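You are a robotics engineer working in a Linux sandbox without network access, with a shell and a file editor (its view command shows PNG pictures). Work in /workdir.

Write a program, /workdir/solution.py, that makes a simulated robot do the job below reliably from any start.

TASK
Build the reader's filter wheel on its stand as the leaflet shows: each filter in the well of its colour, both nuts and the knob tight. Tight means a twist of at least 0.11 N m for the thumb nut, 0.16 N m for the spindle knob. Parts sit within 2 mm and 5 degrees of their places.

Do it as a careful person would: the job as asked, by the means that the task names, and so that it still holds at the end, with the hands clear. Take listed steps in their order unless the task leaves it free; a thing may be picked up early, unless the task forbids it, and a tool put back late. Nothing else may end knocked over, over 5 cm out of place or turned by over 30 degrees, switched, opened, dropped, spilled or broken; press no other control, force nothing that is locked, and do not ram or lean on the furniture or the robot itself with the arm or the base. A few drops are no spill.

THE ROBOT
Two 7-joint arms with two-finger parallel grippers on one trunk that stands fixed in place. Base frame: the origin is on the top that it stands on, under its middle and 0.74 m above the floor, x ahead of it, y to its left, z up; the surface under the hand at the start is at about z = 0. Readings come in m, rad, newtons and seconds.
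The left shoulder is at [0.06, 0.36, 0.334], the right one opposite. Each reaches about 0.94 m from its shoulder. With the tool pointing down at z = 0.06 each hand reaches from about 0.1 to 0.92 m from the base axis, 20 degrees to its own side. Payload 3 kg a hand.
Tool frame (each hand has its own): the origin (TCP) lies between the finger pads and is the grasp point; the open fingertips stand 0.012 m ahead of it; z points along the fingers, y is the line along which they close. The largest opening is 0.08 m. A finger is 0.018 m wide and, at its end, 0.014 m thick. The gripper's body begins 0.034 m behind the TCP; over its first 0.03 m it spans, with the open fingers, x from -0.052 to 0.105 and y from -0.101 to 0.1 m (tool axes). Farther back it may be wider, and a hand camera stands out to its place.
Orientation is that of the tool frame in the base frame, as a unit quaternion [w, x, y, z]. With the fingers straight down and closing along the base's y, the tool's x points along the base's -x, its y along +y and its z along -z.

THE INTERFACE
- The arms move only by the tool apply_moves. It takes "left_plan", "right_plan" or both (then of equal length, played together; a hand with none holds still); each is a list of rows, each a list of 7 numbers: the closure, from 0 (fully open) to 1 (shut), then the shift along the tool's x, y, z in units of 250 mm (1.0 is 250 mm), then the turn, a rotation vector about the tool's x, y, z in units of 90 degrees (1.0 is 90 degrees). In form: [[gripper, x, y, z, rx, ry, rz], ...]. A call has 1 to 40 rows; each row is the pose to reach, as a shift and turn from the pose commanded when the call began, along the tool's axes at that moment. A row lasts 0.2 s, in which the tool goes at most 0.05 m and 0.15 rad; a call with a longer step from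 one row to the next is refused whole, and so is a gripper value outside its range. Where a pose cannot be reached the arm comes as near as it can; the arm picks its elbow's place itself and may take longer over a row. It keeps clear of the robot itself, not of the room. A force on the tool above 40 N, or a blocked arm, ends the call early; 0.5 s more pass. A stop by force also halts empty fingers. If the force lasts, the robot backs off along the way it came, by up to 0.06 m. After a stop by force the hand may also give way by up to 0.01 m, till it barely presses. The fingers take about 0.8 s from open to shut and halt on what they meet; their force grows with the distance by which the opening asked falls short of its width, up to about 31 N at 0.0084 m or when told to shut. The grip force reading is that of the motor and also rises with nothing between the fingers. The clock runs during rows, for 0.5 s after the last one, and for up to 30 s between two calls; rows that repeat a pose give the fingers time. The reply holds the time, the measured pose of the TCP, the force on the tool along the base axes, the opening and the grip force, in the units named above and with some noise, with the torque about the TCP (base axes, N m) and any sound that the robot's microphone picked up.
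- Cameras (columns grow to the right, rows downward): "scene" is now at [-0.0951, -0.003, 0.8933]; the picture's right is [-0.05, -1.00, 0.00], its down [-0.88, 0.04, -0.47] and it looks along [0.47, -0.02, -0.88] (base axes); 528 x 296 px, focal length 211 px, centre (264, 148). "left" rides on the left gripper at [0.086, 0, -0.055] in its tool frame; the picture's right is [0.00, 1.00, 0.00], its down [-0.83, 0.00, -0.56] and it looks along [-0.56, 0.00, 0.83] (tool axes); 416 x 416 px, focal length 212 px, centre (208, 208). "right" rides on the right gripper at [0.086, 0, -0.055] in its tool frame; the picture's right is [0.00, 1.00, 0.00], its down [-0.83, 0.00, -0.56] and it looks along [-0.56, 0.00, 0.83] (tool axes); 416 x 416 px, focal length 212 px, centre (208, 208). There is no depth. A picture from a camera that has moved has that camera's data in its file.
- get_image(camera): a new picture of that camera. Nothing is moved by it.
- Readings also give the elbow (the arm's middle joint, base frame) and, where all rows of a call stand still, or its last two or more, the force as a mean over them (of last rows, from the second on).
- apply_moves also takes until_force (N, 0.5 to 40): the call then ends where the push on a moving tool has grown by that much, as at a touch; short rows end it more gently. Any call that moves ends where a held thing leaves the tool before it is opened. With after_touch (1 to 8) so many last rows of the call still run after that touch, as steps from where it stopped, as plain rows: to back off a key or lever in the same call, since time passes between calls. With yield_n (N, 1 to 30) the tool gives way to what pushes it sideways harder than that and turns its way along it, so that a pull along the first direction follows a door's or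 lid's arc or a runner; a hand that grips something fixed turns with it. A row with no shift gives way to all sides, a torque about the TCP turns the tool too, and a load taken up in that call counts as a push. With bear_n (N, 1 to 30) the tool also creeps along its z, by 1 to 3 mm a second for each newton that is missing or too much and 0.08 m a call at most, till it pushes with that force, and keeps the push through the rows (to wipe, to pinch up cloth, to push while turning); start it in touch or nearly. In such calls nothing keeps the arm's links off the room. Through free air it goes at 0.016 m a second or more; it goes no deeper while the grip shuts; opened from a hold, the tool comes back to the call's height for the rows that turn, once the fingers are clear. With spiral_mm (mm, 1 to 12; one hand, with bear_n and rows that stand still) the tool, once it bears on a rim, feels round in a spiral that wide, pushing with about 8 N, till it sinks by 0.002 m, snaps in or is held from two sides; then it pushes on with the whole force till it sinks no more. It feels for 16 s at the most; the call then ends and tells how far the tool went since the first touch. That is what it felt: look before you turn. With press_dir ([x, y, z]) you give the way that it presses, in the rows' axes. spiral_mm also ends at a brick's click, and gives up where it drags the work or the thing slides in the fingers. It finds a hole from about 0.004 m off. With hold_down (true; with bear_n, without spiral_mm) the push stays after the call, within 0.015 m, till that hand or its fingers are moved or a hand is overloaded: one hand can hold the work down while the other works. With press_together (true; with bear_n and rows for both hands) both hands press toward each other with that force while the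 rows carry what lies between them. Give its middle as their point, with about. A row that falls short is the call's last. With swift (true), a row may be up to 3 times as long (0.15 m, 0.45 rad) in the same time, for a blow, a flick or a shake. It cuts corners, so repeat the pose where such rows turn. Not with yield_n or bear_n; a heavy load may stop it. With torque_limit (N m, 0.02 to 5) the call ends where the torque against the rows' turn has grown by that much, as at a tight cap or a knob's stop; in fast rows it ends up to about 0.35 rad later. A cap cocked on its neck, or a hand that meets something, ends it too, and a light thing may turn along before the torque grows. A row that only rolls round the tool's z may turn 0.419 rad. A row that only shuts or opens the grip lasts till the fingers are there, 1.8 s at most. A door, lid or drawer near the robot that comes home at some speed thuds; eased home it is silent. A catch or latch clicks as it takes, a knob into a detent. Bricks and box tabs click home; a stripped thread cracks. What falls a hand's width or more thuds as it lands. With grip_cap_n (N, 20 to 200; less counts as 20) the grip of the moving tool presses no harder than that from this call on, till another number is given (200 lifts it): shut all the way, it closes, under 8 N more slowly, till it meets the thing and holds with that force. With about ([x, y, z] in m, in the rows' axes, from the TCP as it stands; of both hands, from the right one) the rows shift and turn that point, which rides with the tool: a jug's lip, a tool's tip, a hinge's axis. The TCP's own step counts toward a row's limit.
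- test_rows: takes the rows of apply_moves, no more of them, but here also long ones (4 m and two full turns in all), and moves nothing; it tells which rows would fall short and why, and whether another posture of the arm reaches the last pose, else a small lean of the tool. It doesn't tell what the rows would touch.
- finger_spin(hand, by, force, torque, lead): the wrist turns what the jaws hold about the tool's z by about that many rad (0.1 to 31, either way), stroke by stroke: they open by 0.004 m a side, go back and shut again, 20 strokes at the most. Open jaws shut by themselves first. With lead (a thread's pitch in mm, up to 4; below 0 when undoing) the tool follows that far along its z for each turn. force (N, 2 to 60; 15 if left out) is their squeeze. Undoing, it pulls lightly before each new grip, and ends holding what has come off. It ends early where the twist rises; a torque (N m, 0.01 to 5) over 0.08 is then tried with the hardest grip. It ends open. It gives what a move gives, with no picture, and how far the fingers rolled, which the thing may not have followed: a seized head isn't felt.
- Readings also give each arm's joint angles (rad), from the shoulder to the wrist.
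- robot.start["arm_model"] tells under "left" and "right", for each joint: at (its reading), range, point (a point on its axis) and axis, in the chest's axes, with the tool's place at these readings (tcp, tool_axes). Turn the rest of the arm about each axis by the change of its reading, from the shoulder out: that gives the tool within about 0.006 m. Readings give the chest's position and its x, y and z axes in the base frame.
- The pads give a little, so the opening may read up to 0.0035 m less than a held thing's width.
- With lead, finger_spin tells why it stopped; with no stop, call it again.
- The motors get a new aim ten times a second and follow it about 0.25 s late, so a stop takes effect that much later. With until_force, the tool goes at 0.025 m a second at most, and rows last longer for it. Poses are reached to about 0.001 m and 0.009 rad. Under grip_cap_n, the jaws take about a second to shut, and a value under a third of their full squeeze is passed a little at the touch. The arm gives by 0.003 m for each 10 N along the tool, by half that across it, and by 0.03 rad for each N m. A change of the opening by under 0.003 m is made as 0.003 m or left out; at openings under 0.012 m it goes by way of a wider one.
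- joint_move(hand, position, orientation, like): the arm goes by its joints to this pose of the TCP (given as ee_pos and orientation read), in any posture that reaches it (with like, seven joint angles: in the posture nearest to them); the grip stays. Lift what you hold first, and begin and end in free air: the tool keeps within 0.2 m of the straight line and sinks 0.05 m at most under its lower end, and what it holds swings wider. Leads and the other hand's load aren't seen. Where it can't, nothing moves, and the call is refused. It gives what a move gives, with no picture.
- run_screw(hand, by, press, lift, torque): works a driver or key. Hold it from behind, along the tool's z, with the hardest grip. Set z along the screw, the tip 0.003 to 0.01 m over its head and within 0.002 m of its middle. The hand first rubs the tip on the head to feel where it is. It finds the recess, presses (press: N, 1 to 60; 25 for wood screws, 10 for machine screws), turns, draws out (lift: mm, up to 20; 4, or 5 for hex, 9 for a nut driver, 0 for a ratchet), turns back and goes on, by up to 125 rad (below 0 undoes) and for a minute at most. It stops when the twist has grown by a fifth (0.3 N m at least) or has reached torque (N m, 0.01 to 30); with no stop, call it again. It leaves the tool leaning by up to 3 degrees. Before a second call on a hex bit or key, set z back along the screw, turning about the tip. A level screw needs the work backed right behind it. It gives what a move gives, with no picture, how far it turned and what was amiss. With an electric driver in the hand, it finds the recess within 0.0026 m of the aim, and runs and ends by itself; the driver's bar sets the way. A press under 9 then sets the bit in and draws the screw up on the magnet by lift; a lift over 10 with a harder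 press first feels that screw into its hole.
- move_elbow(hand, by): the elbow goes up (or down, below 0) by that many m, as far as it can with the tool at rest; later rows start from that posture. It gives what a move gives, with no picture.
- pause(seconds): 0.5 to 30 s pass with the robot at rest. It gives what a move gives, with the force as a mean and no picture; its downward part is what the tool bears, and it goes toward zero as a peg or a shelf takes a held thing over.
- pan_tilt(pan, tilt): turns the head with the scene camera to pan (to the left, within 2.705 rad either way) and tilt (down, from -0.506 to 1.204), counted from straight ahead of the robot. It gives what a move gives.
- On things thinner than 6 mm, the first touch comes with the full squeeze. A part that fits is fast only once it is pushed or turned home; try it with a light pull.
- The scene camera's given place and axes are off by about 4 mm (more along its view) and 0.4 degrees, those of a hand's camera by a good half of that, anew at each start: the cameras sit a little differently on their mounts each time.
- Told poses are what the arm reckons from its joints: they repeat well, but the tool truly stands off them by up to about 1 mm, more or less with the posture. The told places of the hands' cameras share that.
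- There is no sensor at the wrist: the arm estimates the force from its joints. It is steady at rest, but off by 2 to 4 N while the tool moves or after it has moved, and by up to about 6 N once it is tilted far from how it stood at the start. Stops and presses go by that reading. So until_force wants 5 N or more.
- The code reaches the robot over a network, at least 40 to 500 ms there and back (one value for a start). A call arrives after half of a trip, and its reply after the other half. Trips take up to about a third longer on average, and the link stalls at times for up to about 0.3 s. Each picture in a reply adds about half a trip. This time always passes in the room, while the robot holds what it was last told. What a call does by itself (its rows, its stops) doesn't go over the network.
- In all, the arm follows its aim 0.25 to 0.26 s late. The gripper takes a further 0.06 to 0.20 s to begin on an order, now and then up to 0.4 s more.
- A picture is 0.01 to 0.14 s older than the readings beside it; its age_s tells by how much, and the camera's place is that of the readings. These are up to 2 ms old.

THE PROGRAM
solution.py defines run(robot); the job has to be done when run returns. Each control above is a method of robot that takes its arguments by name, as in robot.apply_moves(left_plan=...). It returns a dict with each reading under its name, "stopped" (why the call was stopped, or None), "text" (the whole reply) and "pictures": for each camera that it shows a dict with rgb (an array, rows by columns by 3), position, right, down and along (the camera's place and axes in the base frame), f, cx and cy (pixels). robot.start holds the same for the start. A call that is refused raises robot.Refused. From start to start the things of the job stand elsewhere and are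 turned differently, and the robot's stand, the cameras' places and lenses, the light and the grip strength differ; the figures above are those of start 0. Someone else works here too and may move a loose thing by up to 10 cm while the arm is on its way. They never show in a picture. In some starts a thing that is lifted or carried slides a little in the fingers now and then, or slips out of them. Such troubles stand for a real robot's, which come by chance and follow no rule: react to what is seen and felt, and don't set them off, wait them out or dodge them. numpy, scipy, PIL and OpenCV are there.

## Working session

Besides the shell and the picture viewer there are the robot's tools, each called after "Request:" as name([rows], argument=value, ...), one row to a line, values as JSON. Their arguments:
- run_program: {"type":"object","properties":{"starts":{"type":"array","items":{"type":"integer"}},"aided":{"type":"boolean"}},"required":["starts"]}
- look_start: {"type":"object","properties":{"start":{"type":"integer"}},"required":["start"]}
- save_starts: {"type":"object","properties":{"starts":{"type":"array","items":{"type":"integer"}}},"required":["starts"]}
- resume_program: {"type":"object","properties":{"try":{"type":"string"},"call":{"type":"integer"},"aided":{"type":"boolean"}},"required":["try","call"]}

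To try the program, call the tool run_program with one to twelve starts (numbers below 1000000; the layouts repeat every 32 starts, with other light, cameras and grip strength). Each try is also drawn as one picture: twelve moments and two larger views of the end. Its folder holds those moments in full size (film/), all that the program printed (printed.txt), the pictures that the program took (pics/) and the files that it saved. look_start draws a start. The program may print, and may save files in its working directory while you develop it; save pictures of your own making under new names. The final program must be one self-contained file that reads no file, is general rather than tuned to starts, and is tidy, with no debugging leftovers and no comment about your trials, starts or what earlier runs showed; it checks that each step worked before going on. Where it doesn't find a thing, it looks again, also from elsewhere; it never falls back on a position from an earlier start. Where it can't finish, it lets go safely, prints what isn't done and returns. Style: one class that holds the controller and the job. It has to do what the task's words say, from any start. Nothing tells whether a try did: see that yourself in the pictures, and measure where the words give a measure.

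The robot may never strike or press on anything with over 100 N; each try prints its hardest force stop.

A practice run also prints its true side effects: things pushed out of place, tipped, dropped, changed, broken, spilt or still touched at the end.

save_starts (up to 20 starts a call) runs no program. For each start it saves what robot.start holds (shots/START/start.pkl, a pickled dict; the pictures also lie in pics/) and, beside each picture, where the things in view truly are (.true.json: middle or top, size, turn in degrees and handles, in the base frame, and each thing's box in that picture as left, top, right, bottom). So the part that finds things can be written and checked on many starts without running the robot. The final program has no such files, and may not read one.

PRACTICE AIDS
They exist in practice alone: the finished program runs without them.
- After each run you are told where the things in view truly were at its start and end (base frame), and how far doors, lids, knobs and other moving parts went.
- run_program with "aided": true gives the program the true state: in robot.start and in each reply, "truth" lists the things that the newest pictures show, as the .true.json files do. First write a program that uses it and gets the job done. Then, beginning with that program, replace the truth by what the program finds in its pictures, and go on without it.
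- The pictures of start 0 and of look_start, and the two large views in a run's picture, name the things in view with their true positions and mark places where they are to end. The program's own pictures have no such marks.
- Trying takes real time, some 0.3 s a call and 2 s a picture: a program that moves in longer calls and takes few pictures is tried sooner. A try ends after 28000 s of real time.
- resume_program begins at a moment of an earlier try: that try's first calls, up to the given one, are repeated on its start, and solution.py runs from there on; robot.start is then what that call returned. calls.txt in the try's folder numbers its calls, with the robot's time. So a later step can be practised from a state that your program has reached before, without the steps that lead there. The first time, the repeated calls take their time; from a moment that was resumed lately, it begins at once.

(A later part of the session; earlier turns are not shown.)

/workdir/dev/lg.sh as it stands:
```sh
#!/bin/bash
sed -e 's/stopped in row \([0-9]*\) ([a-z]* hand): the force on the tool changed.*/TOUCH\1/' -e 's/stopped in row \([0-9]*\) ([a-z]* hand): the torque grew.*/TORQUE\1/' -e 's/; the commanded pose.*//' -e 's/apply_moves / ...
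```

Request:
run_program(starts=[8,9,10,11], aided=true)

```text
start 8: the program crashed; ended at 4353 s after 2553 calls; force stops 0; side effects: none; picture: runs/022_start8/film.png
truly, at the start (base frame, m): filter wheel middle [0.227, 0.296, 0.017], turned -136.0 degrees; optical filter middle [0.404, 0.186, 0.007], turned 170.0 degrees; optical filter middle [0.407, -0.109, 0.007], turned 47.0 degrees; optical filter middle [0.587, -0.223, 0.007], turned 118.0 degrees; optical filter middle [0.482, 0.087, 0.007], turned 123.0 degrees; optical filter middle [0.374, -0.058, 0.007], turned -27.0 degrees; retaining plate middle [0.58, 0.398, 0.008], turned 70.0 degrees; drive pulley middle [0.437, -0.185, 0.007], turned -41.0 degrees; thumb nut middle [0.473, -0.028, 0.007], turned -132.0 degrees; spindle knob middle [0.14, 0.009, 0.01], turned -137.0 degrees; leaflet middle [0.634, 0.045, 0.133], turned -90.0 degrees; filter holder middle [0.305, -0.18, 0.004], turned -90.0 degrees
truly, at the end (base frame, m): 
 55.0, 180)]
[2519 4305]    -> pulley tip0 white [ 483.  -268.9    0.7] yaw 0 score 0.72 TRUE [('pulley', [484.0, -269.0, 7.0], 55.0, 180)]
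[2521 4308]   reach right [ 483.01 -268.95   15.22] yaw -1.05 lean 0.00 tip 0 True w 43 op 57 [ 0.35  0.06 -0.14  2.63  0.03  0.45  1.24]
[2522 4308]     sight pulley 0 white 0.02/-169 [ 483.08 -269.2 ] yaw 0.0 score 0.95 tcp [ 483.1 -269.   130.2]
[2524 4311]     sight pulley 0 white 0.06/-158 [ 482.98 -268.98] yaw -0.0 score 0.74 tcp [ 482.7 -269.9   38.5]
[2525 4313]      apply_moves {'until_force': 15} [ 482.4 -268.9   15.7] F [-0.5, 1.6, 0.0] T 0.11 w 0.0568  |  
[2526 4313]     sight pulley 0 white 0.06/47 [ 483.08 -269.32] yaw 0.0 score 0.70 tcp [ 482.4 -268.9   15.7]
[2532 4322]      apply_moves {'until_force': 15} [ 480.5 -269.3   15.6] F [-1.6, 2.4, 0.9] T 0.15 w 0.0416  |  
[2535 4325]   DONE pulley tip0 white [ 480.9 -269.9    0. ] yaw 0 score 9.00 TRUE []
[2535 4325] == drop yellow filter
[2537 4328]   reach right [195.12  50.74  19.5 ] yaw 0.00 lean 0.00 tip 0 True w 25 op 39 [ 0.45  0.08  0.79  2.63 -0.13  0.46  1.34]
[2538 4328]     sight filter 0 yellow 0.29/50 [199.66  43.39] yaw -0.0 score 0.81 tcp [194.5  50.8 129.8]
[2538 4328] GIVEN UP it is not where it was
[2538 4328] == drop teal filter
[2540 4333]   reach right [480.99  87.12  19.5 ] yaw -0.26 lean 0.00 tip 0 True w 25 op 39 [ 0.8   0.47  0.01  1.98 -0.    0.69  1.07]
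[2541 4333]     sight filter 0 teal 0.25/177 [481.41  87.04] yaw 0.0 score 0.75 tcp [481.4  86.8 129.4]
[2543 4336]     sight filter 0 teal 0.30/177 [481.25  87.29] yaw 0.0 score 0.63 tcp [481.2  87.   44.3]
[2544 4338]      apply_moves {'until_force': 15} [481.3  87.4  19.3] F [-2.3, 0.4, 1.5] T 0.08 w 0.0388  |  
[2545 4338]     sight filter 0 teal 0.30/173 [481.31  86.99] yaw 0.0 score 0.54 tcp [481.3  87.4  19.3]
[2552 4351] GIVEN UP the right arm finds no way to its resting place
Traceback (most recent call last):
  File "solution.py", line 1380, in run
    Drop(robot).build()
    ~~~~~~~~~~~~~~~~~^^
  File "solution.py", line 1378, in build
    s.park(); s.say('END')
    ~~~~~~^^
  File "solution.py", line 567, in park
    raise Failure(f"the {self.hand} arm finds no way to its resting place")
<run_path>.Failure: the right arm finds no way to its resting place

start 9: the program ran to its end; ended at 1412 s after 866 calls; force stops 0; side effects: none; picture: runs/022_start9/film.png
truly, at the start (base frame, m): filter wheel middle [0.225, 0.262, 0.017], turned 170.0 degrees; optical filter middle [0.428, -0.394, 0.007], turned -104.0 degrees; optical filter middle [0.48, 0.009, 0.007], turned -52.0 degrees; optical filter middle [0.398, -0.484, 0.007], turned 64.0 degrees; retaining plate middle [0.437, 0.32, 0.008], turned 173.0 degrees; drive pulley middle [0.453, -0.08, 0.007], turned -170.0 degrees; thumb nut middle [0.471, -0.208, 0.007], turned 55.0 degrees; spindle knob middle [0.494, -0.286, 0.01], turned 86.0 degrees; leaflet middle [0.634, -0.055, 0.133], turned -90.0 degrees
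truly, at the end (base frame, m): 
]    -> filter tip0 yellow [ 390.  -449.6    0.2] yaw 0 score 0.88 TRUE []
[799 1314]   reach right [ 389.96 -449.65   19.67] yaw -1.57 lean 0.00 tip 0 True w 25 op 39 [-0.28 -0.16  0.01  2.91  0.02  0.39  1.28]
[800 1314]     sight filter 0 yellow 0.24/54 [ 390.   -450.22] yaw 0.0 score 0.91 tcp [ 391.3 -450.2  129.9]
[802 1318]     sight filter 0 yellow 0.31/50 [ 389.84 -449.83] yaw 0.0 score 0.84 tcp [ 388.8 -449.8   44.1]
[803 1320]      apply_moves {'until_force': 15} [ 389.4 -450.1   19.4] F [-0.3, -0.7, -1.4] T 0.24 w 0.0396  |  
[804 1320]     sight filter 0 yellow 0.32/51 [ 389.73 -449.68] yaw -0.0 score 0.81 tcp [ 389.4 -450.1   19.4]
[810 1330]      apply_moves {'until_force': 15} [ 390.3 -450.5   19.4] F [-0.8, 0.1, -0.8] T 0.06 w 0.0236  |  
[813 1333]   DONE filter tip0 yellow [ 390.  -450.3    0. ] yaw 60 score 9.00 TRUE []
[813 1333] == drop teal filter
[815 1336]   reach right [480.99   9.87  19.5 ] yaw 0.26 lean 0.00 tip 0 True w 25 op 39 [0.71 0.34 0.01 2.18 0.   0.62 0.46]
[816 1336]     sight filter 0 teal 0.23/172 [480.77   9.6 ] yaw 0.0 score 0.69 tcp [480.6  10.4 129.9]
[818 1339]     sight filter 0 teal 0.22/172 [480.31   9.29] yaw 0.0 score 0.72 tcp [481.3   8.9  43.9]
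[819 1341]      apply_moves {'until_force': 15} [480.8   9.4  19.2] F [-0.4, -0.1, -0.4] T 0.09 w 0.0396  |  
[820 1341]     sight filter 0 teal 0.19/172 [480.82   9.26] yaw 0.0 score 0.64 tcp [480.8   9.4  19.2]
[828 1354]     hunt [459.7  83.4] 4.7s
[828 1354]    inspect filter tip0 teal [493.3 -41.8  -0. ] yaw 0 score 0.81 TRUE []
[849 1388]       label 0.12
[849 1388]       label -0.06
[849 1388]       label 0.0
[849 1388]       label 0.09
[849 1388]    -> filter tip0 teal [493.6 -42.    0.3] yaw -0 score 0.79 TRUE []
[851 1393]   reach left [493.58 -42.    19.8 ] yaw -0.26 lean 0.00 tip 0 True w 25 op 39 [ 0.73  0.41  0.02  2.07 -0.01  0.66  0.49]
[852 1393]     sight filter 0 teal 0.27/179 [494.18 -42.34] yaw -0.0 score 0.61 tcp [493.7 -41.7 129.9]
[854 1396]     sight filter 0 teal 0.30/171 [494.21 -42.68] yaw -0.0 score 0.52 tcp [494.7 -42.1  44.2]
[855 1398]      apply_moves {'until_force': 15} [494.  -42.6  20. ] F [1.2, -3.1, 0.5] T -0.08 w 0.0386  |  
[856 1398]     sight filter 0 teal 0.30/174 [494.15 -42.86] yaw -0.0 score 0.43 tcp [494.  -42.6  20. ]
[862 1406]      apply_moves {'until_force': 15} [480.5 -30.   20. ] F [0.2, -2.2, 1.0] T -0.14 w 0.0228  |  
[865 1410]   DONE filter tip0 teal [480.7 -30.1   0. ] yaw 0 score 9.00 TRUE []
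[866 1412] END

start 10: the program ran to its end; ended at 700 s after 412 calls; force stops 0; side effects: none; picture: runs/022_start10/film.png
truly, at the start (base frame, m): filter wheel middle [0.242, 0.275, 0.017], turned 133.0 degrees; optical filter middle [0.375, 0.169, 0.007], turned -152.0 degrees; optical filter middle [0.495, 0.118, 0.007], turned 163.0 degrees; retaining plate middle [0.497, 0.404, 0.008], turned -68.0 degrees; drive pulley middle [0.479, -0.03, 0.007], turned 16.0 degrees; spindle knob middle [0.13, -0.107, 0.01], turned -106.0 degrees; leaflet middle [0.634, 0.045, 0.133], turned -90.0 degrees
truly, at the end (base frame, m): filter wheel middle [0.242, 0.275, 0.017], turned 133.0 degrees; optical filter middle [0.391, -0.48, 0.007], turned -165.0 degrees; optical filter middle [0.406, -0.143, 0.007], turned 32.0 degrees; retaining plate middle [0.497, 0.404, 0.008], turned -68.0 degrees; drive pulley middle [0.45, -0.09, 0.007], turned 105.0 degrees; thumb nut middle [0.398, -0.4, 0.01], turned -112.0 degrees; thumb nut middle [0.419, -0.27, 0.007], turned -115.0 degrees; spindle knob middle [0.45, -0.45, 0.01], turned 161.0 degrees; filter holder middle [0.305, -0.18, 0.004], turned -90.0 degrees
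49]     sight filter 0 teal 0.34/177 [ 350.23 -361.67] yaw -0.0 score 0.83 tcp [ 348.4 -359.1   16.7]
[337 563]     hunt [ 327.6 -211.8] 6.5s
[339 578]     hunt [ 326.9 -211.7] 4.6s
[339 578]    inspect filter tip0 teal [ 326.4 -435.4   -0. ] yaw 0 score 0.68 TRUE [('filter', [327.0, -436.0, 7.0], 135.0, 180)]
[365 630]       label -0.01
[365 630]       label 0.14
[365 630]       label -0.0
[365 630]       label 0.02
[365 630]    -> filter tip0 teal [ 326.9 -435.6    0.2] yaw 0 score 0.81 TRUE [('filter', [327.0, -436.0, 7.0], 135.0, 180)]
[367 636]   reach right [ 329.84 -436.4    17.66] yaw -0.26 lean 0.35 tip 0 False w 25 op 39 [-0.35 -0.08  0.08  2.73  0.01  0.84 -0.02]
[368 636]     sight filter 0 teal 0.19/178 [ 327.36 -435.78] yaw 0.0 score 0.93 tcp [ 369.9 -446.8  130.5]
[370 639]     sight filter 0 teal 0.27/174 [ 326.94 -435.75] yaw -0.0 score 0.89 tcp [ 337.8 -439.    40.7]
[371 641]      apply_moves {'until_force': 15} [ 329.9 -436.6   17.9] F [-1.1, -1.1, 0.6] T -0.01 w 0.0385  |  
[372 641]     sight filter 0 teal 0.26/165 [ 326.82 -436.3 ] yaw -0.0 score 0.83 tcp [ 329.9 -436.6   17.9]
teal filter: again; trying again.
[378 652]      apply_moves {'until_force': 15} [ 392.1 -478.1   17.7] F [0.7, -0.7, -1.4] T -0.1 w 0.0236  |  
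[380 655]    inspect filter tip0 teal [ 389.8 -480.2    0. ] yaw 60 score 9.00 TRUE []
[395 673]       label 0.06
[395 673]       label 0.02
[395 673]       label 0.01
[395 673]    -> filter tip0 teal [ 389.6 -480.5    0.4] yaw 60 score 0.91 TRUE []
[397 677]   reach right [ 389.57 -480.54   19.93] yaw -2.09 lean 0.00 tip 0 True w 25 op 39 [-1.17 -0.21  0.92  2.87  0.41  0.43  1.46]
[398 677]     sight filter 0 teal 0.23/174 [ 389.04 -480.44] yaw 60.1 score 0.84 tcp [ 389.2 -480.6  130.2]
[400 680]     sight filter 0 teal 0.30/-180 [ 389.15 -480.29] yaw 60.1 score 0.91 tcp [ 389.4 -479.9   43.3]
[401 683]      apply_moves {'until_force': 15} [ 389.  -481.2   20.3] F [-0.8, -0.5, 0.0] T 0.12 w 0.0385  |  
[402 683]     sight filter 0 teal 0.29/-178 [ 389.3  -480.28] yaw 60.1 score 0.87 tcp [ 389.  -481.2   20.3]
[408 693]      apply_moves {'until_force': 15} [ 390.2 -480.9   20.3] F [-0.5, -1.2, 0.5] T 0.04 w 0.0231  | stopped in row 9 (right hand): the force on the tool changed by as much as was asked; the commanded pose now lies on the row's line, as far along as the tool got 
[411 696]   DONE filter tip0 teal [ 390.6 -480.1    0. ] yaw 60 score 9.00 TRUE [('filter', [391.0, -480.0, 7.0], -165.0, 180)]
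[412 699] END

start 11: the program crashed; ended at 733 s after 379 calls; force stops 0; side effects: none; picture: runs/022_start11/film.png
truly, at the start (base frame, m): filter wheel middle [0.356, 0.25, 0.017], turned 90.0 degrees; optical filter middle [0.437, -0.02, 0.007], turned -45.0 degrees; retaining plate middle [0.413, 0.439, 0.008], turned 102.0 degrees; drive pulley middle [0.568, -0.198, 0.007], turned -150.0 degrees; spindle knob middle [0.41, -0.356, 0.01], turned -16.0 degrees; leaflet middle [0.595, 0.077, 0.133], turned -84.0 degrees
truly, at the end (base frame, m): filter wheel middle [0.356, 0.25, 0.017], turned 90.0 degrees; optical filter middle [0.181, -0.06, 0.007], turned 111.0 degrees; optical filter middle [0.311, -0.374, 0.007], turned -23.0 degrees; optical filter middle [0.437, -0.02, 0.007], turned -45.0 degrees; optical filter middle [0.114, -0.067, 0.007], turned 120.0 degrees; optical filter middle [0.444, -0.239, 0.007], turned -132.0 degrees; optical filter middle [0.131, -0.189, 0.007], turned -47.0 degrees; optical filter middle [0.206, 0.033, 0.007], turned -12.0 degrees; optical filter middle [0.444, -0.176, 0.007], turned 107.0 degrees; retaining plate middle [0.413, 0.439, 0.008], turned 102.0 degrees; drive pulley middle [0.555, -0.16, 0.009], turned -89.0 degrees; thumb nut middle [0.419, -0.089, 0.007], turned -122.0 degrees; thumb nut middle [0.269, -0.325, 0.007], turned 108.0 degrees; spindle knob middle [0.179, -0.24, 0.01], turned 56.0 degrees; leaflet middle [0.595, 0.077, 0.133], turned -84.0 degrees; filter holder middle [0.305, -0.18, 0.004], turned -90.0 degrees
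right hand): the arm was blocked (hand on something outside); the commanded pose is now the measured one 
drive pulley: stopped in row 1 (right hand): the arm was blocked (hand on something outside); the commanded pose is now the measured one; trying again.
[357 727]      apply_moves {} [ 611.3 -320.7  284.4] F [0.1, 0.1, -2.2] T -0.23 w 0.0699  | stopped in row 1 (right hand): the arm was blocked (hand on something outside); the commanded pose is now the measured one 
drive pulley: stopped in row 1 (right hand): the arm was blocked (hand on something outside); the commanded pose is now the measured one; trying again.
[357 727] GIVEN UP drive pulley failed 16 times
[357 727] == drop yellow filter
[358 729]      apply_moves {} [ 610.4 -320.6  285. ] F [-0.2, 0.2, -2.6] T -0.22 w 0.0699  | stopped in row 1 (right hand): the arm was blocked (hand on something outside); the commanded pose is now the measured one 
[358 729] GIVEN UP stopped in row 1 (right hand): the arm was blocked (hand on something outside); the commanded pose is now the measured one
[358 729] == drop teal filter
[359 731]      apply_moves {} [ 609.9 -320.8  285.5] F [-0.1, 0.2, -3.0] T -0.22 w 0.0699  | stopped in row 1 (right hand): the arm was blocked (hand on something outside); the commanded pose is now the measured one 
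[359 731] GIVEN UP stopped in row 1 (right hand): the arm was blocked (hand on something outside); the commanded pose is now the measured one
[360 732]      apply_moves {} [ 608.9 -320.7  286.2] F [-0.3, 0.6, -2.9] T -0.2 w 0.0699  | stopped in row 1 (right hand): the arm was blocked (hand on something outside); the commanded pose is now the measured one 
Traceback (most recent call last):
  File "solution.py", line 1380, in run
    Drop(robot).build()
    ~~~~~~~~~~~~~~~~~^^
  File "solution.py", line 1378, in build
    s.park(); s.say('END')
    ~~~~~~^^
  File "solution.py", line 565, in park
    self.rise(300)
    ~~~~~~~~~^^^^^
  File "solution.py", line 409, in rise
    self.move(drawn_back(tool, height))
    ~~~~~~~~~^^^^^^^^^^^^^^^^^^^^^^^^^^
  File "solution.py", line 397, in move
    raise Setback(stopped)
<run_path>.Setback: stopped in row 1 (right hand): the arm was blocked (hand on something outside); the commanded pose is now the measured one
```

```bash
cd /workdir; cat > dev/lg2.sh <<'EOF'
#!/bin/bash
bash dev/lg.sh $1 400 | grep -vE "sight|posture off|label|^\[[0-9 ]*\] hunt|^ [a-z]* tip" | sed -e 's/\.0\b//g' -e 's/\[ /[/g' -e 's/ \]/]/g' -e 's/ F \[.*| */ /' -e 's/ op \([0-9.]*\) \[.*/ op \1/' | cut -c1-${2:-170}
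EOF
bash dev/lg2.sh 022_start10 | sed -n '3,200p'
```

```text
[39 62] == drop thumb nut 1
[41 95] reach left [455.01 -94.79 16.5] yaw 0.26 lean -0.00 tip 0 True w 20 op 34
[45 100] {uf} [456. -95.2 16.7] 
[55 115] inspect nut tip0 yellow [404.5 -260.3 -0.] yaw -0 score 0.82 TRUE [('nut', [405, -260, 7], -115, 0)]
[76 155] -> nut tip0 yellow [405.3 -260.5 -0.4] yaw 0 score 0.82 TRUE [('nut', [405, -260, 7], -115, 0)]
[78 158] reach right [405.3 -260.53 16.12] yaw -0.79 lean 0.00 tip 0 True w 20 op 34
[82 164] {uf} [405.3 -260.9 15.7] 
[89 173] {uf} [419.7 -270.4 16.6] 
[92 176] DONE nut tip0 yellow [419.3 -270. 0.] yaw 0 score 9.00 TRUE [('nut', [419, -270, 7], -115, 0)]
[92 176] == drop spindle knob
[95 182] reach left [129.71 -106.89 17.] yaw -3.14 lean 0.00 tip 0 True w 32 op 46
[99 186] {uf} [130.7 -106. 16.9] 
[108 201] inspect knob tip0 white [71. -83.7 -0.] yaw 0 score 0.74 TRUE [('knob', [70, -84, 10], -78, 180)]
[130 234] -> knob tip2 white [70.3 -83.3 0.6] yaw -0 score 0.64 TRUE [('knob', [70, -84, 10], -78, 180)]
[133 242] reach left [70.35 -83.26 17.1] yaw 2.62 lean -0.55 tip 2 True w 32 op 46
[135 246] {uf} [70.8 -83.5 17.1] 
spindle knob: again; trying again.
[142 274] {uf} [450.1 -324.3 17.4] 
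[144 277] inspect knob tip1 white [450.1 -329.7 0.] yaw -90 score 9.00 TRUE [('knob', [452, -331, 16], 180, 90)]
[165 305] -> knob tip1 yellow [452.3 -330.8 0.5] yaw -90 score 0.62 TRUE [('knob', [452, -331, 16], 180, 90)]
[167 309] reach right [452.3 -336.27 17.] yaw 1.58 lean -0.55 tip 1 True w 32 op 46
[169 313] {uf} [452.4 -336.3 17.5] 
spindle knob: again; trying again.
[175 327] {uf} [449.5 -419.7 16.4] 
[177 331] inspect knob tip0 yellow [449.5 -419.8 0.] yaw -60 score 9.00 TRUE [('knob', [450, -420, 10], 161, 0)]
[197 357] -> knob tip0 white [449.4 -420.3 0.] yaw -60 score 0.71 TRUE [('knob', [450, -420, 10], 161, 0)]
[199 364] reach right [449.43 -420.29 17.05] yaw 0.52 lean 0.00 tip 0 True w 32 op 46
[203 370] {uf} [449.7 -420.2 17.] 
[210 378] {uf} [449.9 -450.2 17.2] 
[213 381] DONE knob tip0 white [450.1 -450.1 0.] yaw -60 score 9.00 TRUE [('knob', [450, -450, 10], 161, 0)]
[213 381] == drop white filter
[215 386] reach right [147.93 -270.37 17.5] yaw 0.79 lean 0.95 tip 0 False w 25 op 39
[218 390] GIVEN UP it is not where it was
[219 392] == drop drive pulley
[221 395] reach right [479.38 -29.73 14.5] yaw 0.00 lean 0.00 tip 0 True w 43 op 57
[225 400] {uf} [480. -30.9 14.6] 
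solution.py:638: RuntimeWarning: divide by zero encountered in divide
[234 412] inspect pulley tip0 white [453.8 -46.2 0.] yaw 0 score 0.96 TRUE [('pulley', [454, -46, 7], 45, 0)]
[254 440] -> pulley tip0 white [453.4 -46.6 0.9] yaw 0 score 0.72 TRUE [('pulley', [454, -46, 7], 45, 0)]
[256 443] reach right [453.36 -46.65 15.41] yaw -0.79 lean -0.00 tip 0 True w 43 op 57
[260 449] {uf} [452.7 -46.4 16.1] 
[267 459] {uf} [450.1 -90. 15.9] 
[270 462] DONE pulley tip0 white [450.1 -90. 0.] yaw 60 score 9.00 TRUE [('pulley', [450, -90, 7], 105, 0)]
[270 462] == drop yellow filter
[272 464] reach right [169. -19.81 19.5] yaw 0.52 lean 0.00 tip 0 True w 25 op 39
[276 470] {uf} [168.2 -20.7 19.9] 
[285 483] inspect filter tip0 yellow [164. -29.8 -0.] yaw 0 score 0.95 TRUE [('filter', [164, -30, 7], 103, 0)]
[306 516] -> filter tip0 yellow [163.8 -29.9 0.2] yaw -0 score 0.76 TRUE [('filter', [164, -30, 7], 103, 0)]
[308 519] reach left [163.8 -29.87 19.73] yaw -1.05 lean -0.00 tip 0 True w 25 op 39
[312 524] {uf} [163.7 -28.5 19.5] 
[319 536] {uf} [180.5 0.2 20.1] 
[322 538] DONE filter tip0 yellow [180.1 0. 0.] yaw -90 score 9.00 TRUE [('filter', [180, 0, 7], 14, 0)]
[322 538] == drop teal filter
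[324 544] reach left [349. -360.08 17.5] yaw 2.09 lean 0.35 tip 0 False w 25 op 39
[328 549] {uf} [348.4 -359.1 16.7] 
[339 578] inspect filter tip0 teal [326.4 -435.4 -0.] yaw 0 score 0.68 TRUE [('filter', [327, -436, 7], 135, 180)]
[365 630] -> filter tip0 teal [326.9 -435.6 0.2] yaw 0 score 0.81 TRUE [('filter', [327, -436, 7], 135, 180)]
[367 636] reach right [329.84 -436.4 17.66] yaw -0.26 lean 0.35 tip 0 False w 25 op 39
[371 641] {uf} [329.9 -436.6 17.9] 
teal filter: again; trying again.
[378 652] {uf} [392.1 -478.1 17.7] 
[380 655] inspect filter tip0 teal [389.8 -480.2 0.] yaw 60 score 9.00 TRUE []
[395 673] -> filter tip0 teal [389.6 -480.5 0.4] yaw 60 score 0.91 TRUE []
[397 677] reach right [389.57 -480.54 19.93] yaw -2.09 lean 0.00 tip 0 True w 25 op 39
[401 683] {uf} [389. -481.2 20.3] 
[408 693] {uf} [390.2 -480.9 20.3] TOUCH9
[411 696] DONE filter tip0 teal [390.6 -480.1 0.] yaw 60 score 9.00 TRUE [('filter', [391, -480, 7], -165, 180)]
[412 699] END
```

```bash
cd /workdir && bash dev/lg2.sh 022_start11 | sed -n '3,200p' | head -62
```

```text
[39 67] == drop thumb nut 1
[41 100] reach left [402.27 -111.3 16.5] yaw 0.00 lean -0.00 tip 0 True w 20 op 34
[45 106] {uf} [402.9 -110.7 15.9] 
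[54 120] inspect nut tip0 yellow [373.1 -103.1 -0.] yaw -0 score 0.97 TRUE [('nut', [373, -104, 7], -92, 0)]
[75 156] -> nut tip0 yellow [372.8 -103.9 0.] yaw -0 score 0.61 TRUE [('nut', [373, -104, 7], -92, 0)]
[77 160] reach right [372.8 -103.89 16.52] yaw -0.00 lean 0.00 tip 0 True w 20 op 34
[81 167] {uf} [373.1 -103.7 16.5] 
[88 177] {uf} [419.7 -89.7 16.9] 
[91 180] DONE nut tip0 yellow [419.7 -89.7 0.] yaw -30 score 9.00 TRUE [('nut', [419, -89, 7], -122, 0)]
[91 180] == drop spindle knob
[93 184] reach right [410.07 -356.84 17.] yaw -1.05 lean 0.00 tip 0 True w 32 op 46
[97 189] {uf} [410.9 -357.8 17.] 
[108 211] inspect knob tip1 white [266.3 -352.7 0.] yaw 1 score 0.67 TRUE [('knob', [265, -353, 10], 56, 0)]
[110 224] REFUSED joint_move [0.48 0.09 0.59 2.37 -0.23 1.67 -0.1] [array([0.27, -0.35, 0.13]), array([1.13, 0.85, 0.22, 1.33, -0.2 , 0.99, 0.9])] it found no way there; 
[110 224] REFUSED joint_move [0.48 0.09 0.59 2.37 -0.23 1.67 -0.1] [array([0.27, -0.35, 0.13]), array([1.13, 0.85, 0.22, 1.33, -0.2 , 0.99, 0.9])] it found no way there; 
[110 224] REFUSED joint_move [0.48 0.09 0.59 2.37 -0.23 1.67 -0.1] [array([0.27, -0.35, 0.13]), array([1.13, 0.85, 0.22, 1.33, -0.2 , 0.99, 1.9])] it found no way there; 
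[110 224] REFUSED joint_move [0.48 0.09 0.59 2.37 -0.23 1.67 -0.1] [array([0.27, -0.35, 0.13]), array([1.13, 0.85, 0.22, 1.33, -0.2 , 0.99, 1.9])] it found no way there; 
[118 242] REFUSED joint_move [1.03 0.24 0.1 2.34 -0.41 1.15 -1.84] [array([0.27, -0.35, 0.13]), array([1.13, 0.85, 0.22, 1.33, -0.2 , 0.99, -2.81])] it found no way there
[118 242] REFUSED joint_move [1.03 0.24 0.1 2.34 -0.41 1.15 -1.84] [array([0.27, -0.35, 0.13]), array([1.13, 0.85, 0.22, 1.33, -0.2 , 0.99, -2.81])] it found no way there
[123 252] REFUSED joint_move [0.99 0.68 0.27 1.76 0.52 0.44 1.82] [array([0.27, -0.35, 0.13]), array([1.13, 0.85, 0.22, 1.33, -0.2 , 0.99, -1.24])] it found no way there;
[123 252] REFUSED joint_move [0.99 0.68 0.27 1.76 0.52 0.44 1.82] [array([0.27, -0.35, 0.13]), array([1.13, 0.85, 0.22, 1.33, -0.2 , 0.99, -1.74])] it found no way there;
[123 252] REFUSED joint_move [0.99 0.68 0.27 1.76 0.52 0.44 1.82] [array([0.27, -0.35, 0.13]), array([1.13, 0.85, 0.22, 1.33, -0.2 , 0.99, -2.24])] it found no way there;
[123 252] REFUSED joint_move [0.99 0.68 0.27 1.76 0.52 0.44 1.82] [array([0.27, -0.35, 0.13]), array([1.13, 0.85, 0.22, 1.33, -0.2 , 0.99, -1.24])] it found no way there;
[123 252] REFUSED joint_move [0.99 0.68 0.27 1.76 0.52 0.44 1.82] [array([0.27, -0.35, 0.13]), array([1.13, 0.85, 0.22, 1.33, -0.2 , 0.99, -0.67])] it found no way there;
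[123 252] REFUSED joint_move [0.99 0.68 0.27 1.76 0.52 0.44 1.82] [array([0.27, -0.35, 0.13]), array([1.13, 0.85, 0.22, 1.33, -0.2 , 0.99, 0.33])] it found no way there; 
[123 252] REFUSED joint_move [0.99 0.68 0.27 1.76 0.52 0.44 1.82] [array([0.27, -0.35, 0.13]), array([1.13, 0.85, 0.22, 1.33, -0.2 , 0.99, 0.33])] it found no way there; 
[123 252] REFUSED joint_move [0.99 0.68 0.27 1.76 0.52 0.44 1.82] [array([0.27, -0.35, 0.13]), array([1.13, 0.85, 0.22, 1.33, -0.2 , 0.99, -0.67])] it found no way there;
[129 264] -> knob tip0 white [265.6 -352. 0.4] yaw 1 score 0.63 TRUE [('knob', [265, -353, 10], 56, 0)]
[131 271] reach left [265.56 -348.96 17.88] yaw -1.56 lean -0.40 tip 0 False w 32 op 46
[135 276] {uf} [264.7 -349.3 19.1] 
spindle knob: again; trying again.
[142 288] {uf} [180. -237.2 19.] 
[144 291] inspect knob tip0 white [180.1 -240. 0.] yaw -0 score 9.00 TRUE [('knob', [180, -241, 10], 56, 0)]
[165 319] -> knob tip0 white [181.2 -240. 0.5] yaw -0 score 0.68 TRUE [('knob', [180, -241, 10], 56, 0)]
[167 324] reach left [181.2 -240.04 17.55] yaw -2.88 lean -0.00 tip 0 True w 32 op 46
[171 330] {uf} [181. -240. 17.3] 
[178 339] {uf} [179.7 -240. 17.4] 
[181 342] DONE knob tip0 white [179.7 -240.1 0.] yaw -0 score 9.00 TRUE [('knob', [179, -240, 10], 56, 0)]
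[181 342] == drop white filter
[184 350] reach right [126.77 35.8 19.5] yaw -2.36 lean -0.00 tip 0 True w 25 op 39
[188 355] {uf} [126.1 34. 18.9] 
[197 370] inspect filter tip1 white [261.8 120.4 8.] yaw 90 score 0.58 TRUE []
[217 402] -> None
[217 402] inspect filter tip1 white [258.5 -164.3 7.] yaw 1 score 0.56 TRUE []
[238 436] -> None
[244 457] inspect filter tip0 white [5.3 -95.7 -0.] yaw 0 score 0.80 TRUE [('filter', [5, -96, 7], -6, 180)]
[244 457] -> filter tip0 white [5.3 -95.7 -0.] yaw 0 score 0.80 TRUE [('filter', [5, -96, 7], -6, 180)]
[246 473] reach left [7.93 -97.19 17.5] yaw -0.52 lean 0.80 tip 0 False w 25 op 39
[250 479] {uf} [8.4 -98.4 17.6] 
white filter: again; trying again.
[257 491] {uf} [182.8 -150.8 18.] 
[259 495] inspect filter tip0 white [179.5 -150.8 0.] yaw 30 score 9.00 TRUE [('filter', [179, -151, 7], 24, 180)]
[279 523] -> filter tip2 white [179.3 -150.2 0.1] yaw 30 score 0.86 TRUE [('filter', [179, -151, 7], 24, 180)]
[282 533] reach right [179.95 -147.74 16.59] yaw -1.83 lean -0.55 tip 2 True w 25 op 39
[284 537] {uf} [180.3 -148. 17.2] 
white filter: again; trying again.
[287 543] joint_move {'hand': 'right', 'position': [0.4779211564453708, -0.184806556133678, 0.39656106009412645], 'orientation': [0.28863676595184923, 0.9375846969249308,
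Making way: it slipped out of the fingers.
[290 551] inspect filter tip0 white [263.7 -58.3 -0.] yaw 0 score 0.92 TRUE [('filter', [263, -58, 7], 171, 0)]
[311 590] -> filter tip0 white [263.1 -58.5 0.8] yaw 0 score 0.79 TRUE [('filter', [263, -58, 7], 171, 0)]
[313 596] reach right [263.09 -58.47 20.33] yaw 1.57 lean 0.00 tip 0 True w 25 op 39
[317 603] {uf} [263.5 -58.7 20.8] 
```

```bash
cd /workdir && bash dev/lg2.sh 022_start11 260 | sed -n '65,82p'; grep -h "joint_move {" runs/022_start11/printed.txt | cut -c1-900 | head -3; echo; bash dev/lg2.sh 022_start9 | grep -v REFUSED | sed -n '3,200p' | grep -v "{uf}" | cut -c1-150
```

```text
[320 607] REFUSED joint_move [0.9 -0.11 0.08 2.85 0.02 0.4 -0.61] [array([0.21, -0.09, 0.13]), array([2.17, -0.82, -1.41, 2.91, -1.21, 0.88, -1.28])] it found no way there; nothing moved
[320 607] REFUSED joint_move [0.9 -0.11 0.08 2.85 0.02 0.4 -0.61] [array([0.21, -0.09, 0.13]), array([2.17, -0.81, -1.41, 2.91, -1.21, 0.87, -0.76])] it found no way there; nothing moved
[320 607] REFUSED joint_move [0.9 -0.11 0.08 2.85 0.02 0.4 -0.61] [array([0.21, -0.09, 0.13]), array([2.17, -0.82, -1.42, 2.91, -1.21, 0.88, -1.8])] it found no way there; nothing moved
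[320 607] REFUSED joint_move [0.9 -0.11 0.08 2.85 0.02 0.4 -0.61] [array([0.21, -0.09, 0.13]), array([2.17, -0.82, -1.41, 2.9 , -1.21, 0.88, 1.86])] it found no way there; nothing moved
[320 607] REFUSED joint_move [0.9 -0.11 0.08 2.85 0.02 0.4 -0.61] [array([0.21, -0.09, 0.13]), array([2.17, -0.81, -1.41, 2.91, -1.21, 0.87, -0.23])] it found no way there; nothing moved
[324 618] {uf} [180.6 -59.6 20.7] 
[327 621] DONE filter tip0 white [180.4 -59.8 0.] yaw -60 score 9.00 TRUE [('filter', [181, -60, 7], 111, 0)]
[327 621] == drop drive pulley
[329 625] reach right [568.34 -198.36 14.5] yaw 1.05 lean -0.00 tip 0 True w 43 op 57
[333 630] {uf} [568.7 -197.5 14.9] 
[342 649] {} [622.7 -300.3 247.] stopped in row 4 (right hand): the arm was blocked (hand on something outside)
drive pulley: stopped in row 4 (right hand): the arm was blocked (hand on something outside)
[343 653] {} [621.6 -300.5 247.8] stopped in row 2 (right hand): the arm was blocked (hand on something outside)
drive pulley: stopped in row 2 (right hand): the arm was blocked (hand on something outside)
[344 658] {} [621.2 -300.3 248.3] stopped in row 2 (right hand): the arm was blocked (hand on something outside)
drive pulley: stopped in row 2 (right hand): the arm was blocked (hand on something outside)
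[345 662] {} [620. -300.3 249.] stopped in row 2 (right hand): the arm was blocked (hand on something outside)
drive pulley: stopped in row 2 (right hand): the arm was blocked (hand on something outside)
[287 543]      joint_move {'hand': 'right', 'position': [0.4779211564453708, -0.184806556133678, 0.39656106009412645], 'orientation': [0.28863676595184923, 0.9375846969249308, -0.17128528576767563, 0.09102254837417341], 'like': [0.9359025352282966, -0.17525678953038248, -0.28901207253302397, 2.1113518325697984, -0.5691310658414718, 1.5528979377110916, -2.006008474271872]} [232.6 -73.1 153.3] F [-1.2, 1.4, 0.4] T 0.23 w 0.0  | stopped (right hand): the held thing left the tool; the commanded pose is now the measured one 

[38 62] == drop thumb nut 1
[41 96] reach right [471.37 -207.36 16.5] yaw -0.26 lean 0.00 tip 0 True w 20 op 34
[54 112] inspect nut tip0 yellow [428.1 -183. -0.] yaw 0 score 0.97 TRUE []
[74 143] -> nut tip2 orange [427.8 -183.3 0.2] yaw 0 score 0.57 TRUE []
[77 154] reach right [431.33 -179.8 16.71] yaw -2.36 lean -0.55 tip 2 True w 20 op 34
thumb nut 1: again; trying again.
[87 177] inspect nut tip1 orange [420.1 -239.8 0.] yaw -90 score 9.00 TRUE [('nut', [419, -242, 10], 0, 90)]
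[107 201] -> nut tip1 yellow [419.6 -241. 0.4] yaw -89 score 0.59 TRUE [('nut', [419, -242, 10], 0, 90)]
[109 206] reach right [419.72 -248.96 16.88] yaw 1.58 lean -0.55 tip 1 True w 20 op 34
thumb nut 1: again; trying again.
[119 228] inspect nut tip0 yellow [419.5 -330.2 0.] yaw 60 score 9.00 TRUE [('nut', [419, -331, 7], -159, 0)]
[139 255] -> nut tip0 yellow [419.7 -330.3 0.] yaw 60 score 0.83 TRUE [('nut', [419, -331, 7], -159, 0)]
[141 259] reach right [419.74 -330.28 16.52] yaw 0.52 lean 0.00 tip 0 True w 20 op 34
[155 279] DONE nut tip0 yellow [420.5 -329.8 0.] yaw -180 score 9.00 TRUE [('nut', [420, -330, 7], -40, 0)]
[155 279] == drop spindle knob
[157 283] reach right [494.74 -284.79 17.] yaw 1.05 lean 0.00 tip 0 True w 32 op 46
[172 313] inspect knob tip0 white [493.1 -150.6 0.] yaw 0 score 0.78 TRUE [('knob', [492, -151, 10], -60, 0)]
[193 346] -> knob tip0 white [492.5 -150.2 0.4] yaw 0 score 0.64 TRUE [('knob', [492, -151, 10], -60, 0)]
[195 352] reach left [492.49 -150.22 17.43] yaw -0.26 lean -0.00 tip 0 True w 32 op 46
spindle knob: it is not where it was; trying again.
[201 358] inspect knob tip0 white [493.4 -150.9 -0.] yaw -0 score 0.60 TRUE [('knob', [492, -151, 10], -60, 0)]
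[222 389] -> knob tip0 white [492.6 -150.5 0.3] yaw -0 score 0.55 TRUE [('knob', [492, -151, 10], -60, 0)]
[224 393] reach left [492.61 -150.52 17.32] yaw -0.26 lean -0.00 tip 0 True w 32 op 46
spindle knob: it is not where it was; trying again.
[227 396] inspect knob tip0 white [493.2 -150.4 -0.] yaw 0 score 0.58 TRUE [('knob', [492, -151, 10], -60, 0)]
[248 427] -> knob tip0 white [492.7 -150.4 0.4] yaw 0 score 0.57 TRUE [('knob', [492, -151, 10], -60, 0)]
[250 432] reach left [492.66 -150.42 17.38] yaw 0.26 lean -0.00 tip 0 True w 32 op 46
spindle knob: it is not where it was; trying again.
[259 444] inspect knob tip0 white [493.1 -150. -0.] yaw -0 score 0.72 TRUE [('knob', [492, -151, 10], -60, 0)]
[280 475] -> knob tip0 white [492.4 -150.1 0.3] yaw 0 score 0.62 TRUE [('knob', [492, -151, 10], -60, 0)]
[283 483] reach right [492.42 -150.06 17.33] yaw 0.00 lean -0.00 tip 0 True w 32 op 46
spindle knob: it is not where it was; trying again.
[291 491] inspect knob tip0 white [493. -150.2 -0.] yaw 0 score 0.75 TRUE [('knob', [492, -151, 10], -60, 0)]
[312 521] -> knob tip0 white [492.6 -150.4 0.2] yaw -0 score 0.64 TRUE [('knob', [492, -151, 10], -60, 0)]
[314 527] reach left [492.55 -150.39 17.24] yaw -0.00 lean -0.00 tip 0 True w 32 op 46
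spindle knob: it is not where it was; trying again.
[325 546] inspect knob tip0 white [492.7 -150.1 -0.] yaw -0 score 0.68 TRUE [('knob', [492, -151, 10], -60, 0)]
[348 593] -> knob tip0 white [492.6 -150.6 0.2] yaw 0 score 0.59 TRUE [('knob', [492, -151, 10], -60, 0)]
[350 598] reach left [492.62 -150.59 17.19] yaw -0.26 lean -0.00 tip 0 True w 32 op 46
spindle knob: it is not where it was; trying again.
[356 604] inspect knob tip0 white [493.4 -150.7 0.] yaw -0 score 0.58 TRUE [('knob', [492, -151, 10], -60, 0)]
[377 636] -> knob tip0 white [492.6 -150.6 0.2] yaw 0 score 0.55 TRUE [('knob', [492, -151, 10], -60, 0)]
[379 640] reach left [492.61 -150.6 17.23] yaw -0.26 lean -0.00 tip 0 True w 32 op 46
spindle knob: it is not where it was; trying again.
[386 650] inspect knob tip0 white [493.1 -150.2 -0.] yaw -0 score 0.77 TRUE [('knob', [492, -151, 10], -60, 0)]
[409 684] -> knob tip0 white [492.5 -150.5 0.4] yaw -0 score 0.61 TRUE [('knob', [492, -151, 10], -60, 0)]
[411 689] reach left [492.55 -150.51 17.39] yaw 0.26 lean -0.00 tip 0 True w 32 op 46
spindle knob: it is not where it was; trying again.
[420 700] inspect knob tip0 white [493. -149.8 -0.] yaw 0 score 0.71 TRUE [('knob', [492, -151, 10], -60, 0)]
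[442 736] -> knob tip0 white [492.7 -150.4 0.2] yaw -0 score 0.62 TRUE [('knob', [492, -151, 10], -60, 0)]
[444 742] reach left [492.69 -150.45 17.24] yaw -0.00 lean -0.00 tip 0 True w 32 op 46
spindle knob: it is not where it was; trying again.
[451 751] inspect knob tip0 white [492.9 -150.1 -0.] yaw -0 score 0.74 TRUE [('knob', [492, -151, 10], -60, 0)]
[475 789] -> knob tip0 white [492.5 -150.8 0.1] yaw 0 score 0.67 TRUE [('knob', [492, -151, 10], -60, 0)]
[478 796] reach right [492.48 -150.84 17.1] yaw 0.26 lean 0.00 tip 0 True w 32 op 46
[492 813] DONE knob tip0 white [480.2 -149.8 0.] yaw -30 score 9.00 TRUE [('knob', [480, -151, 10], -90, 0)]
[492 813] == drop white filter
[494 816] reach right [198.35 16.79 19.5] yaw -0.26 lean 0.00 tip 0 True w 25 op 39
[507 835] inspect filter tip1 white [293.4 -65. 36.] yaw 49 score 0.61 TRUE []
[527 866] -> None
[527 866] inspect filter tip1 white [328.6 -51.7 36.] yaw 65 score 0.62 TRUE []
[547 893] -> None
[549 901] inspect filter tip1 white [135.6 -90.7 -0.] yaw -120 score 0.70 TRUE [('filter', [135, -92, 13], -30, 90)]
[570 941] -> filter tip1 white [135.6 -92.5 0.4] yaw -119 score 0.61 TRUE [('filter', [135, -92, 13], -30, 90)]
[572 945] reach left [134.11 -95.12 17.88] yaw 1.07 lean -0.20 tip 1 False w 25 op 39
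white filter: again; trying again.
[583 965] inspect filter tip1 white [180.7 -29.9 0.] yaw 60 score 9.00 TRUE [('filter', [178, -28, 13], 151, 90)]
[604 998] -> filter tip1 white [178.2 -28. 0.6] yaw 62 score 0.61 TRUE [('filter', [178, -28, 13], 151, 90)]
[606 1006] reach right [181.98 -20.99 17.13] yaw -2.07 lean -0.55 tip 1 True w 25 op 39
white filter: again; trying again.
[616 1028] inspect filter tip0 white [179.9 30.6 0.] yaw -150 score 9.00 TRUE [('filter', [179, 29, 7], -72, 0)]
[636 1058] -> filter tip0 white [178.9 29.9 0.3] yaw -150 score 0.82 TRUE [('filter', [179, 29, 7], -72, 0)]
[638 1061] reach right [178.91 29.93 19.84] yaw 2.62 lean -0.00 tip 0 True w 25 op 39
[652 1080] DONE filter tip0 white [179.5 29.7 0.] yaw 120 score 9.00 TRUE [('filter', [180, 29, 7], -162, 0)]
[652 1080] == drop drive pulley
[654 1085] reach right [453.44 -78.46 14.5] yaw -0.00 lean -0.00 tip 0 True w 43 op 57
[669 1112] inspect pulley tip1 white [403. 24.8 8.] yaw 90 score 0.64 TRUE []
[689 1145] -> None
[689 1145] inspect pulley tip0 white [391.8 -135.4 8.] yaw -0 score 0.64 TRUE [('pulley', [393, -135, 17], 35, 174)]
[709 1172] -> pulley tip0 white [392.7 -134.9 11.1] yaw -0 score 0.64 TRUE [('pulley', [393, -135, 17], 35, 174)]
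[711 1176] reach right [392.73 -134.9 25.57] yaw -0.52 lean -0.00 tip 0 True w 43 op 57
[725 1194] DONE pulley tip0 white [420.9 -209.3 0.] yaw -0 score 9.00 TRUE []
[725 1194] == drop yellow filter
[727 1197] reach right [398.93 -483.49 19.5] yaw -1.57 lean 0.00 tip 0 True w 25 op 39
[742 1222] inspect filter tip0 yellow [338.3 -425.6 -0.] yaw -0 score 0.90 TRUE []
[762 1260] -> filter tip0 yellow [337.6 -425.9 0.1] yaw 0 score 0.85 TRUE []
[764 1265] reach right [340.47 -426.7 17.6] yaw -0.26 lean 0.35 tip 0 False w 25 op 39
yellow filter: again; trying again.
[777 1282] inspect filter tip0 yellow [390.2 -449.9 0.] yaw -0 score 9.00 TRUE []
[797 1311] -> filter tip0 yellow [390. -449.6 0.2] yaw 0 score 0.88 TRUE []
[799 1314] reach right [389.96 -449.65 19.67] yaw -1.57 lean 0.00 tip 0 True w 25 op 39
[813 1333] DONE filter tip0 yellow [390. -450.3 0.] yaw 60 score 9.00 TRUE []
[813 1333] == drop teal filter
[815 1336] reach right [480.99 9.87 19.5] yaw 0.26 lean 0.00 tip 0 True w 25 op 39
[828 1354] inspect filter tip0 teal [493.3 -41.8 -0.] yaw 0 score 0.81 TRUE []
[849 1388] -> filter tip0 teal [493.6 -42. 0.3] yaw -0 score 0.79 TRUE []
[851 1393] reach left [493.58 -42. 19.8] yaw -0.26 lean 0.00 tip 0 True w 25 op 39
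[865 1410] DONE filter tip0 teal [480.7 -30.1 0.] yaw 0 score 9.00 TRUE []
[866 1412] END
```

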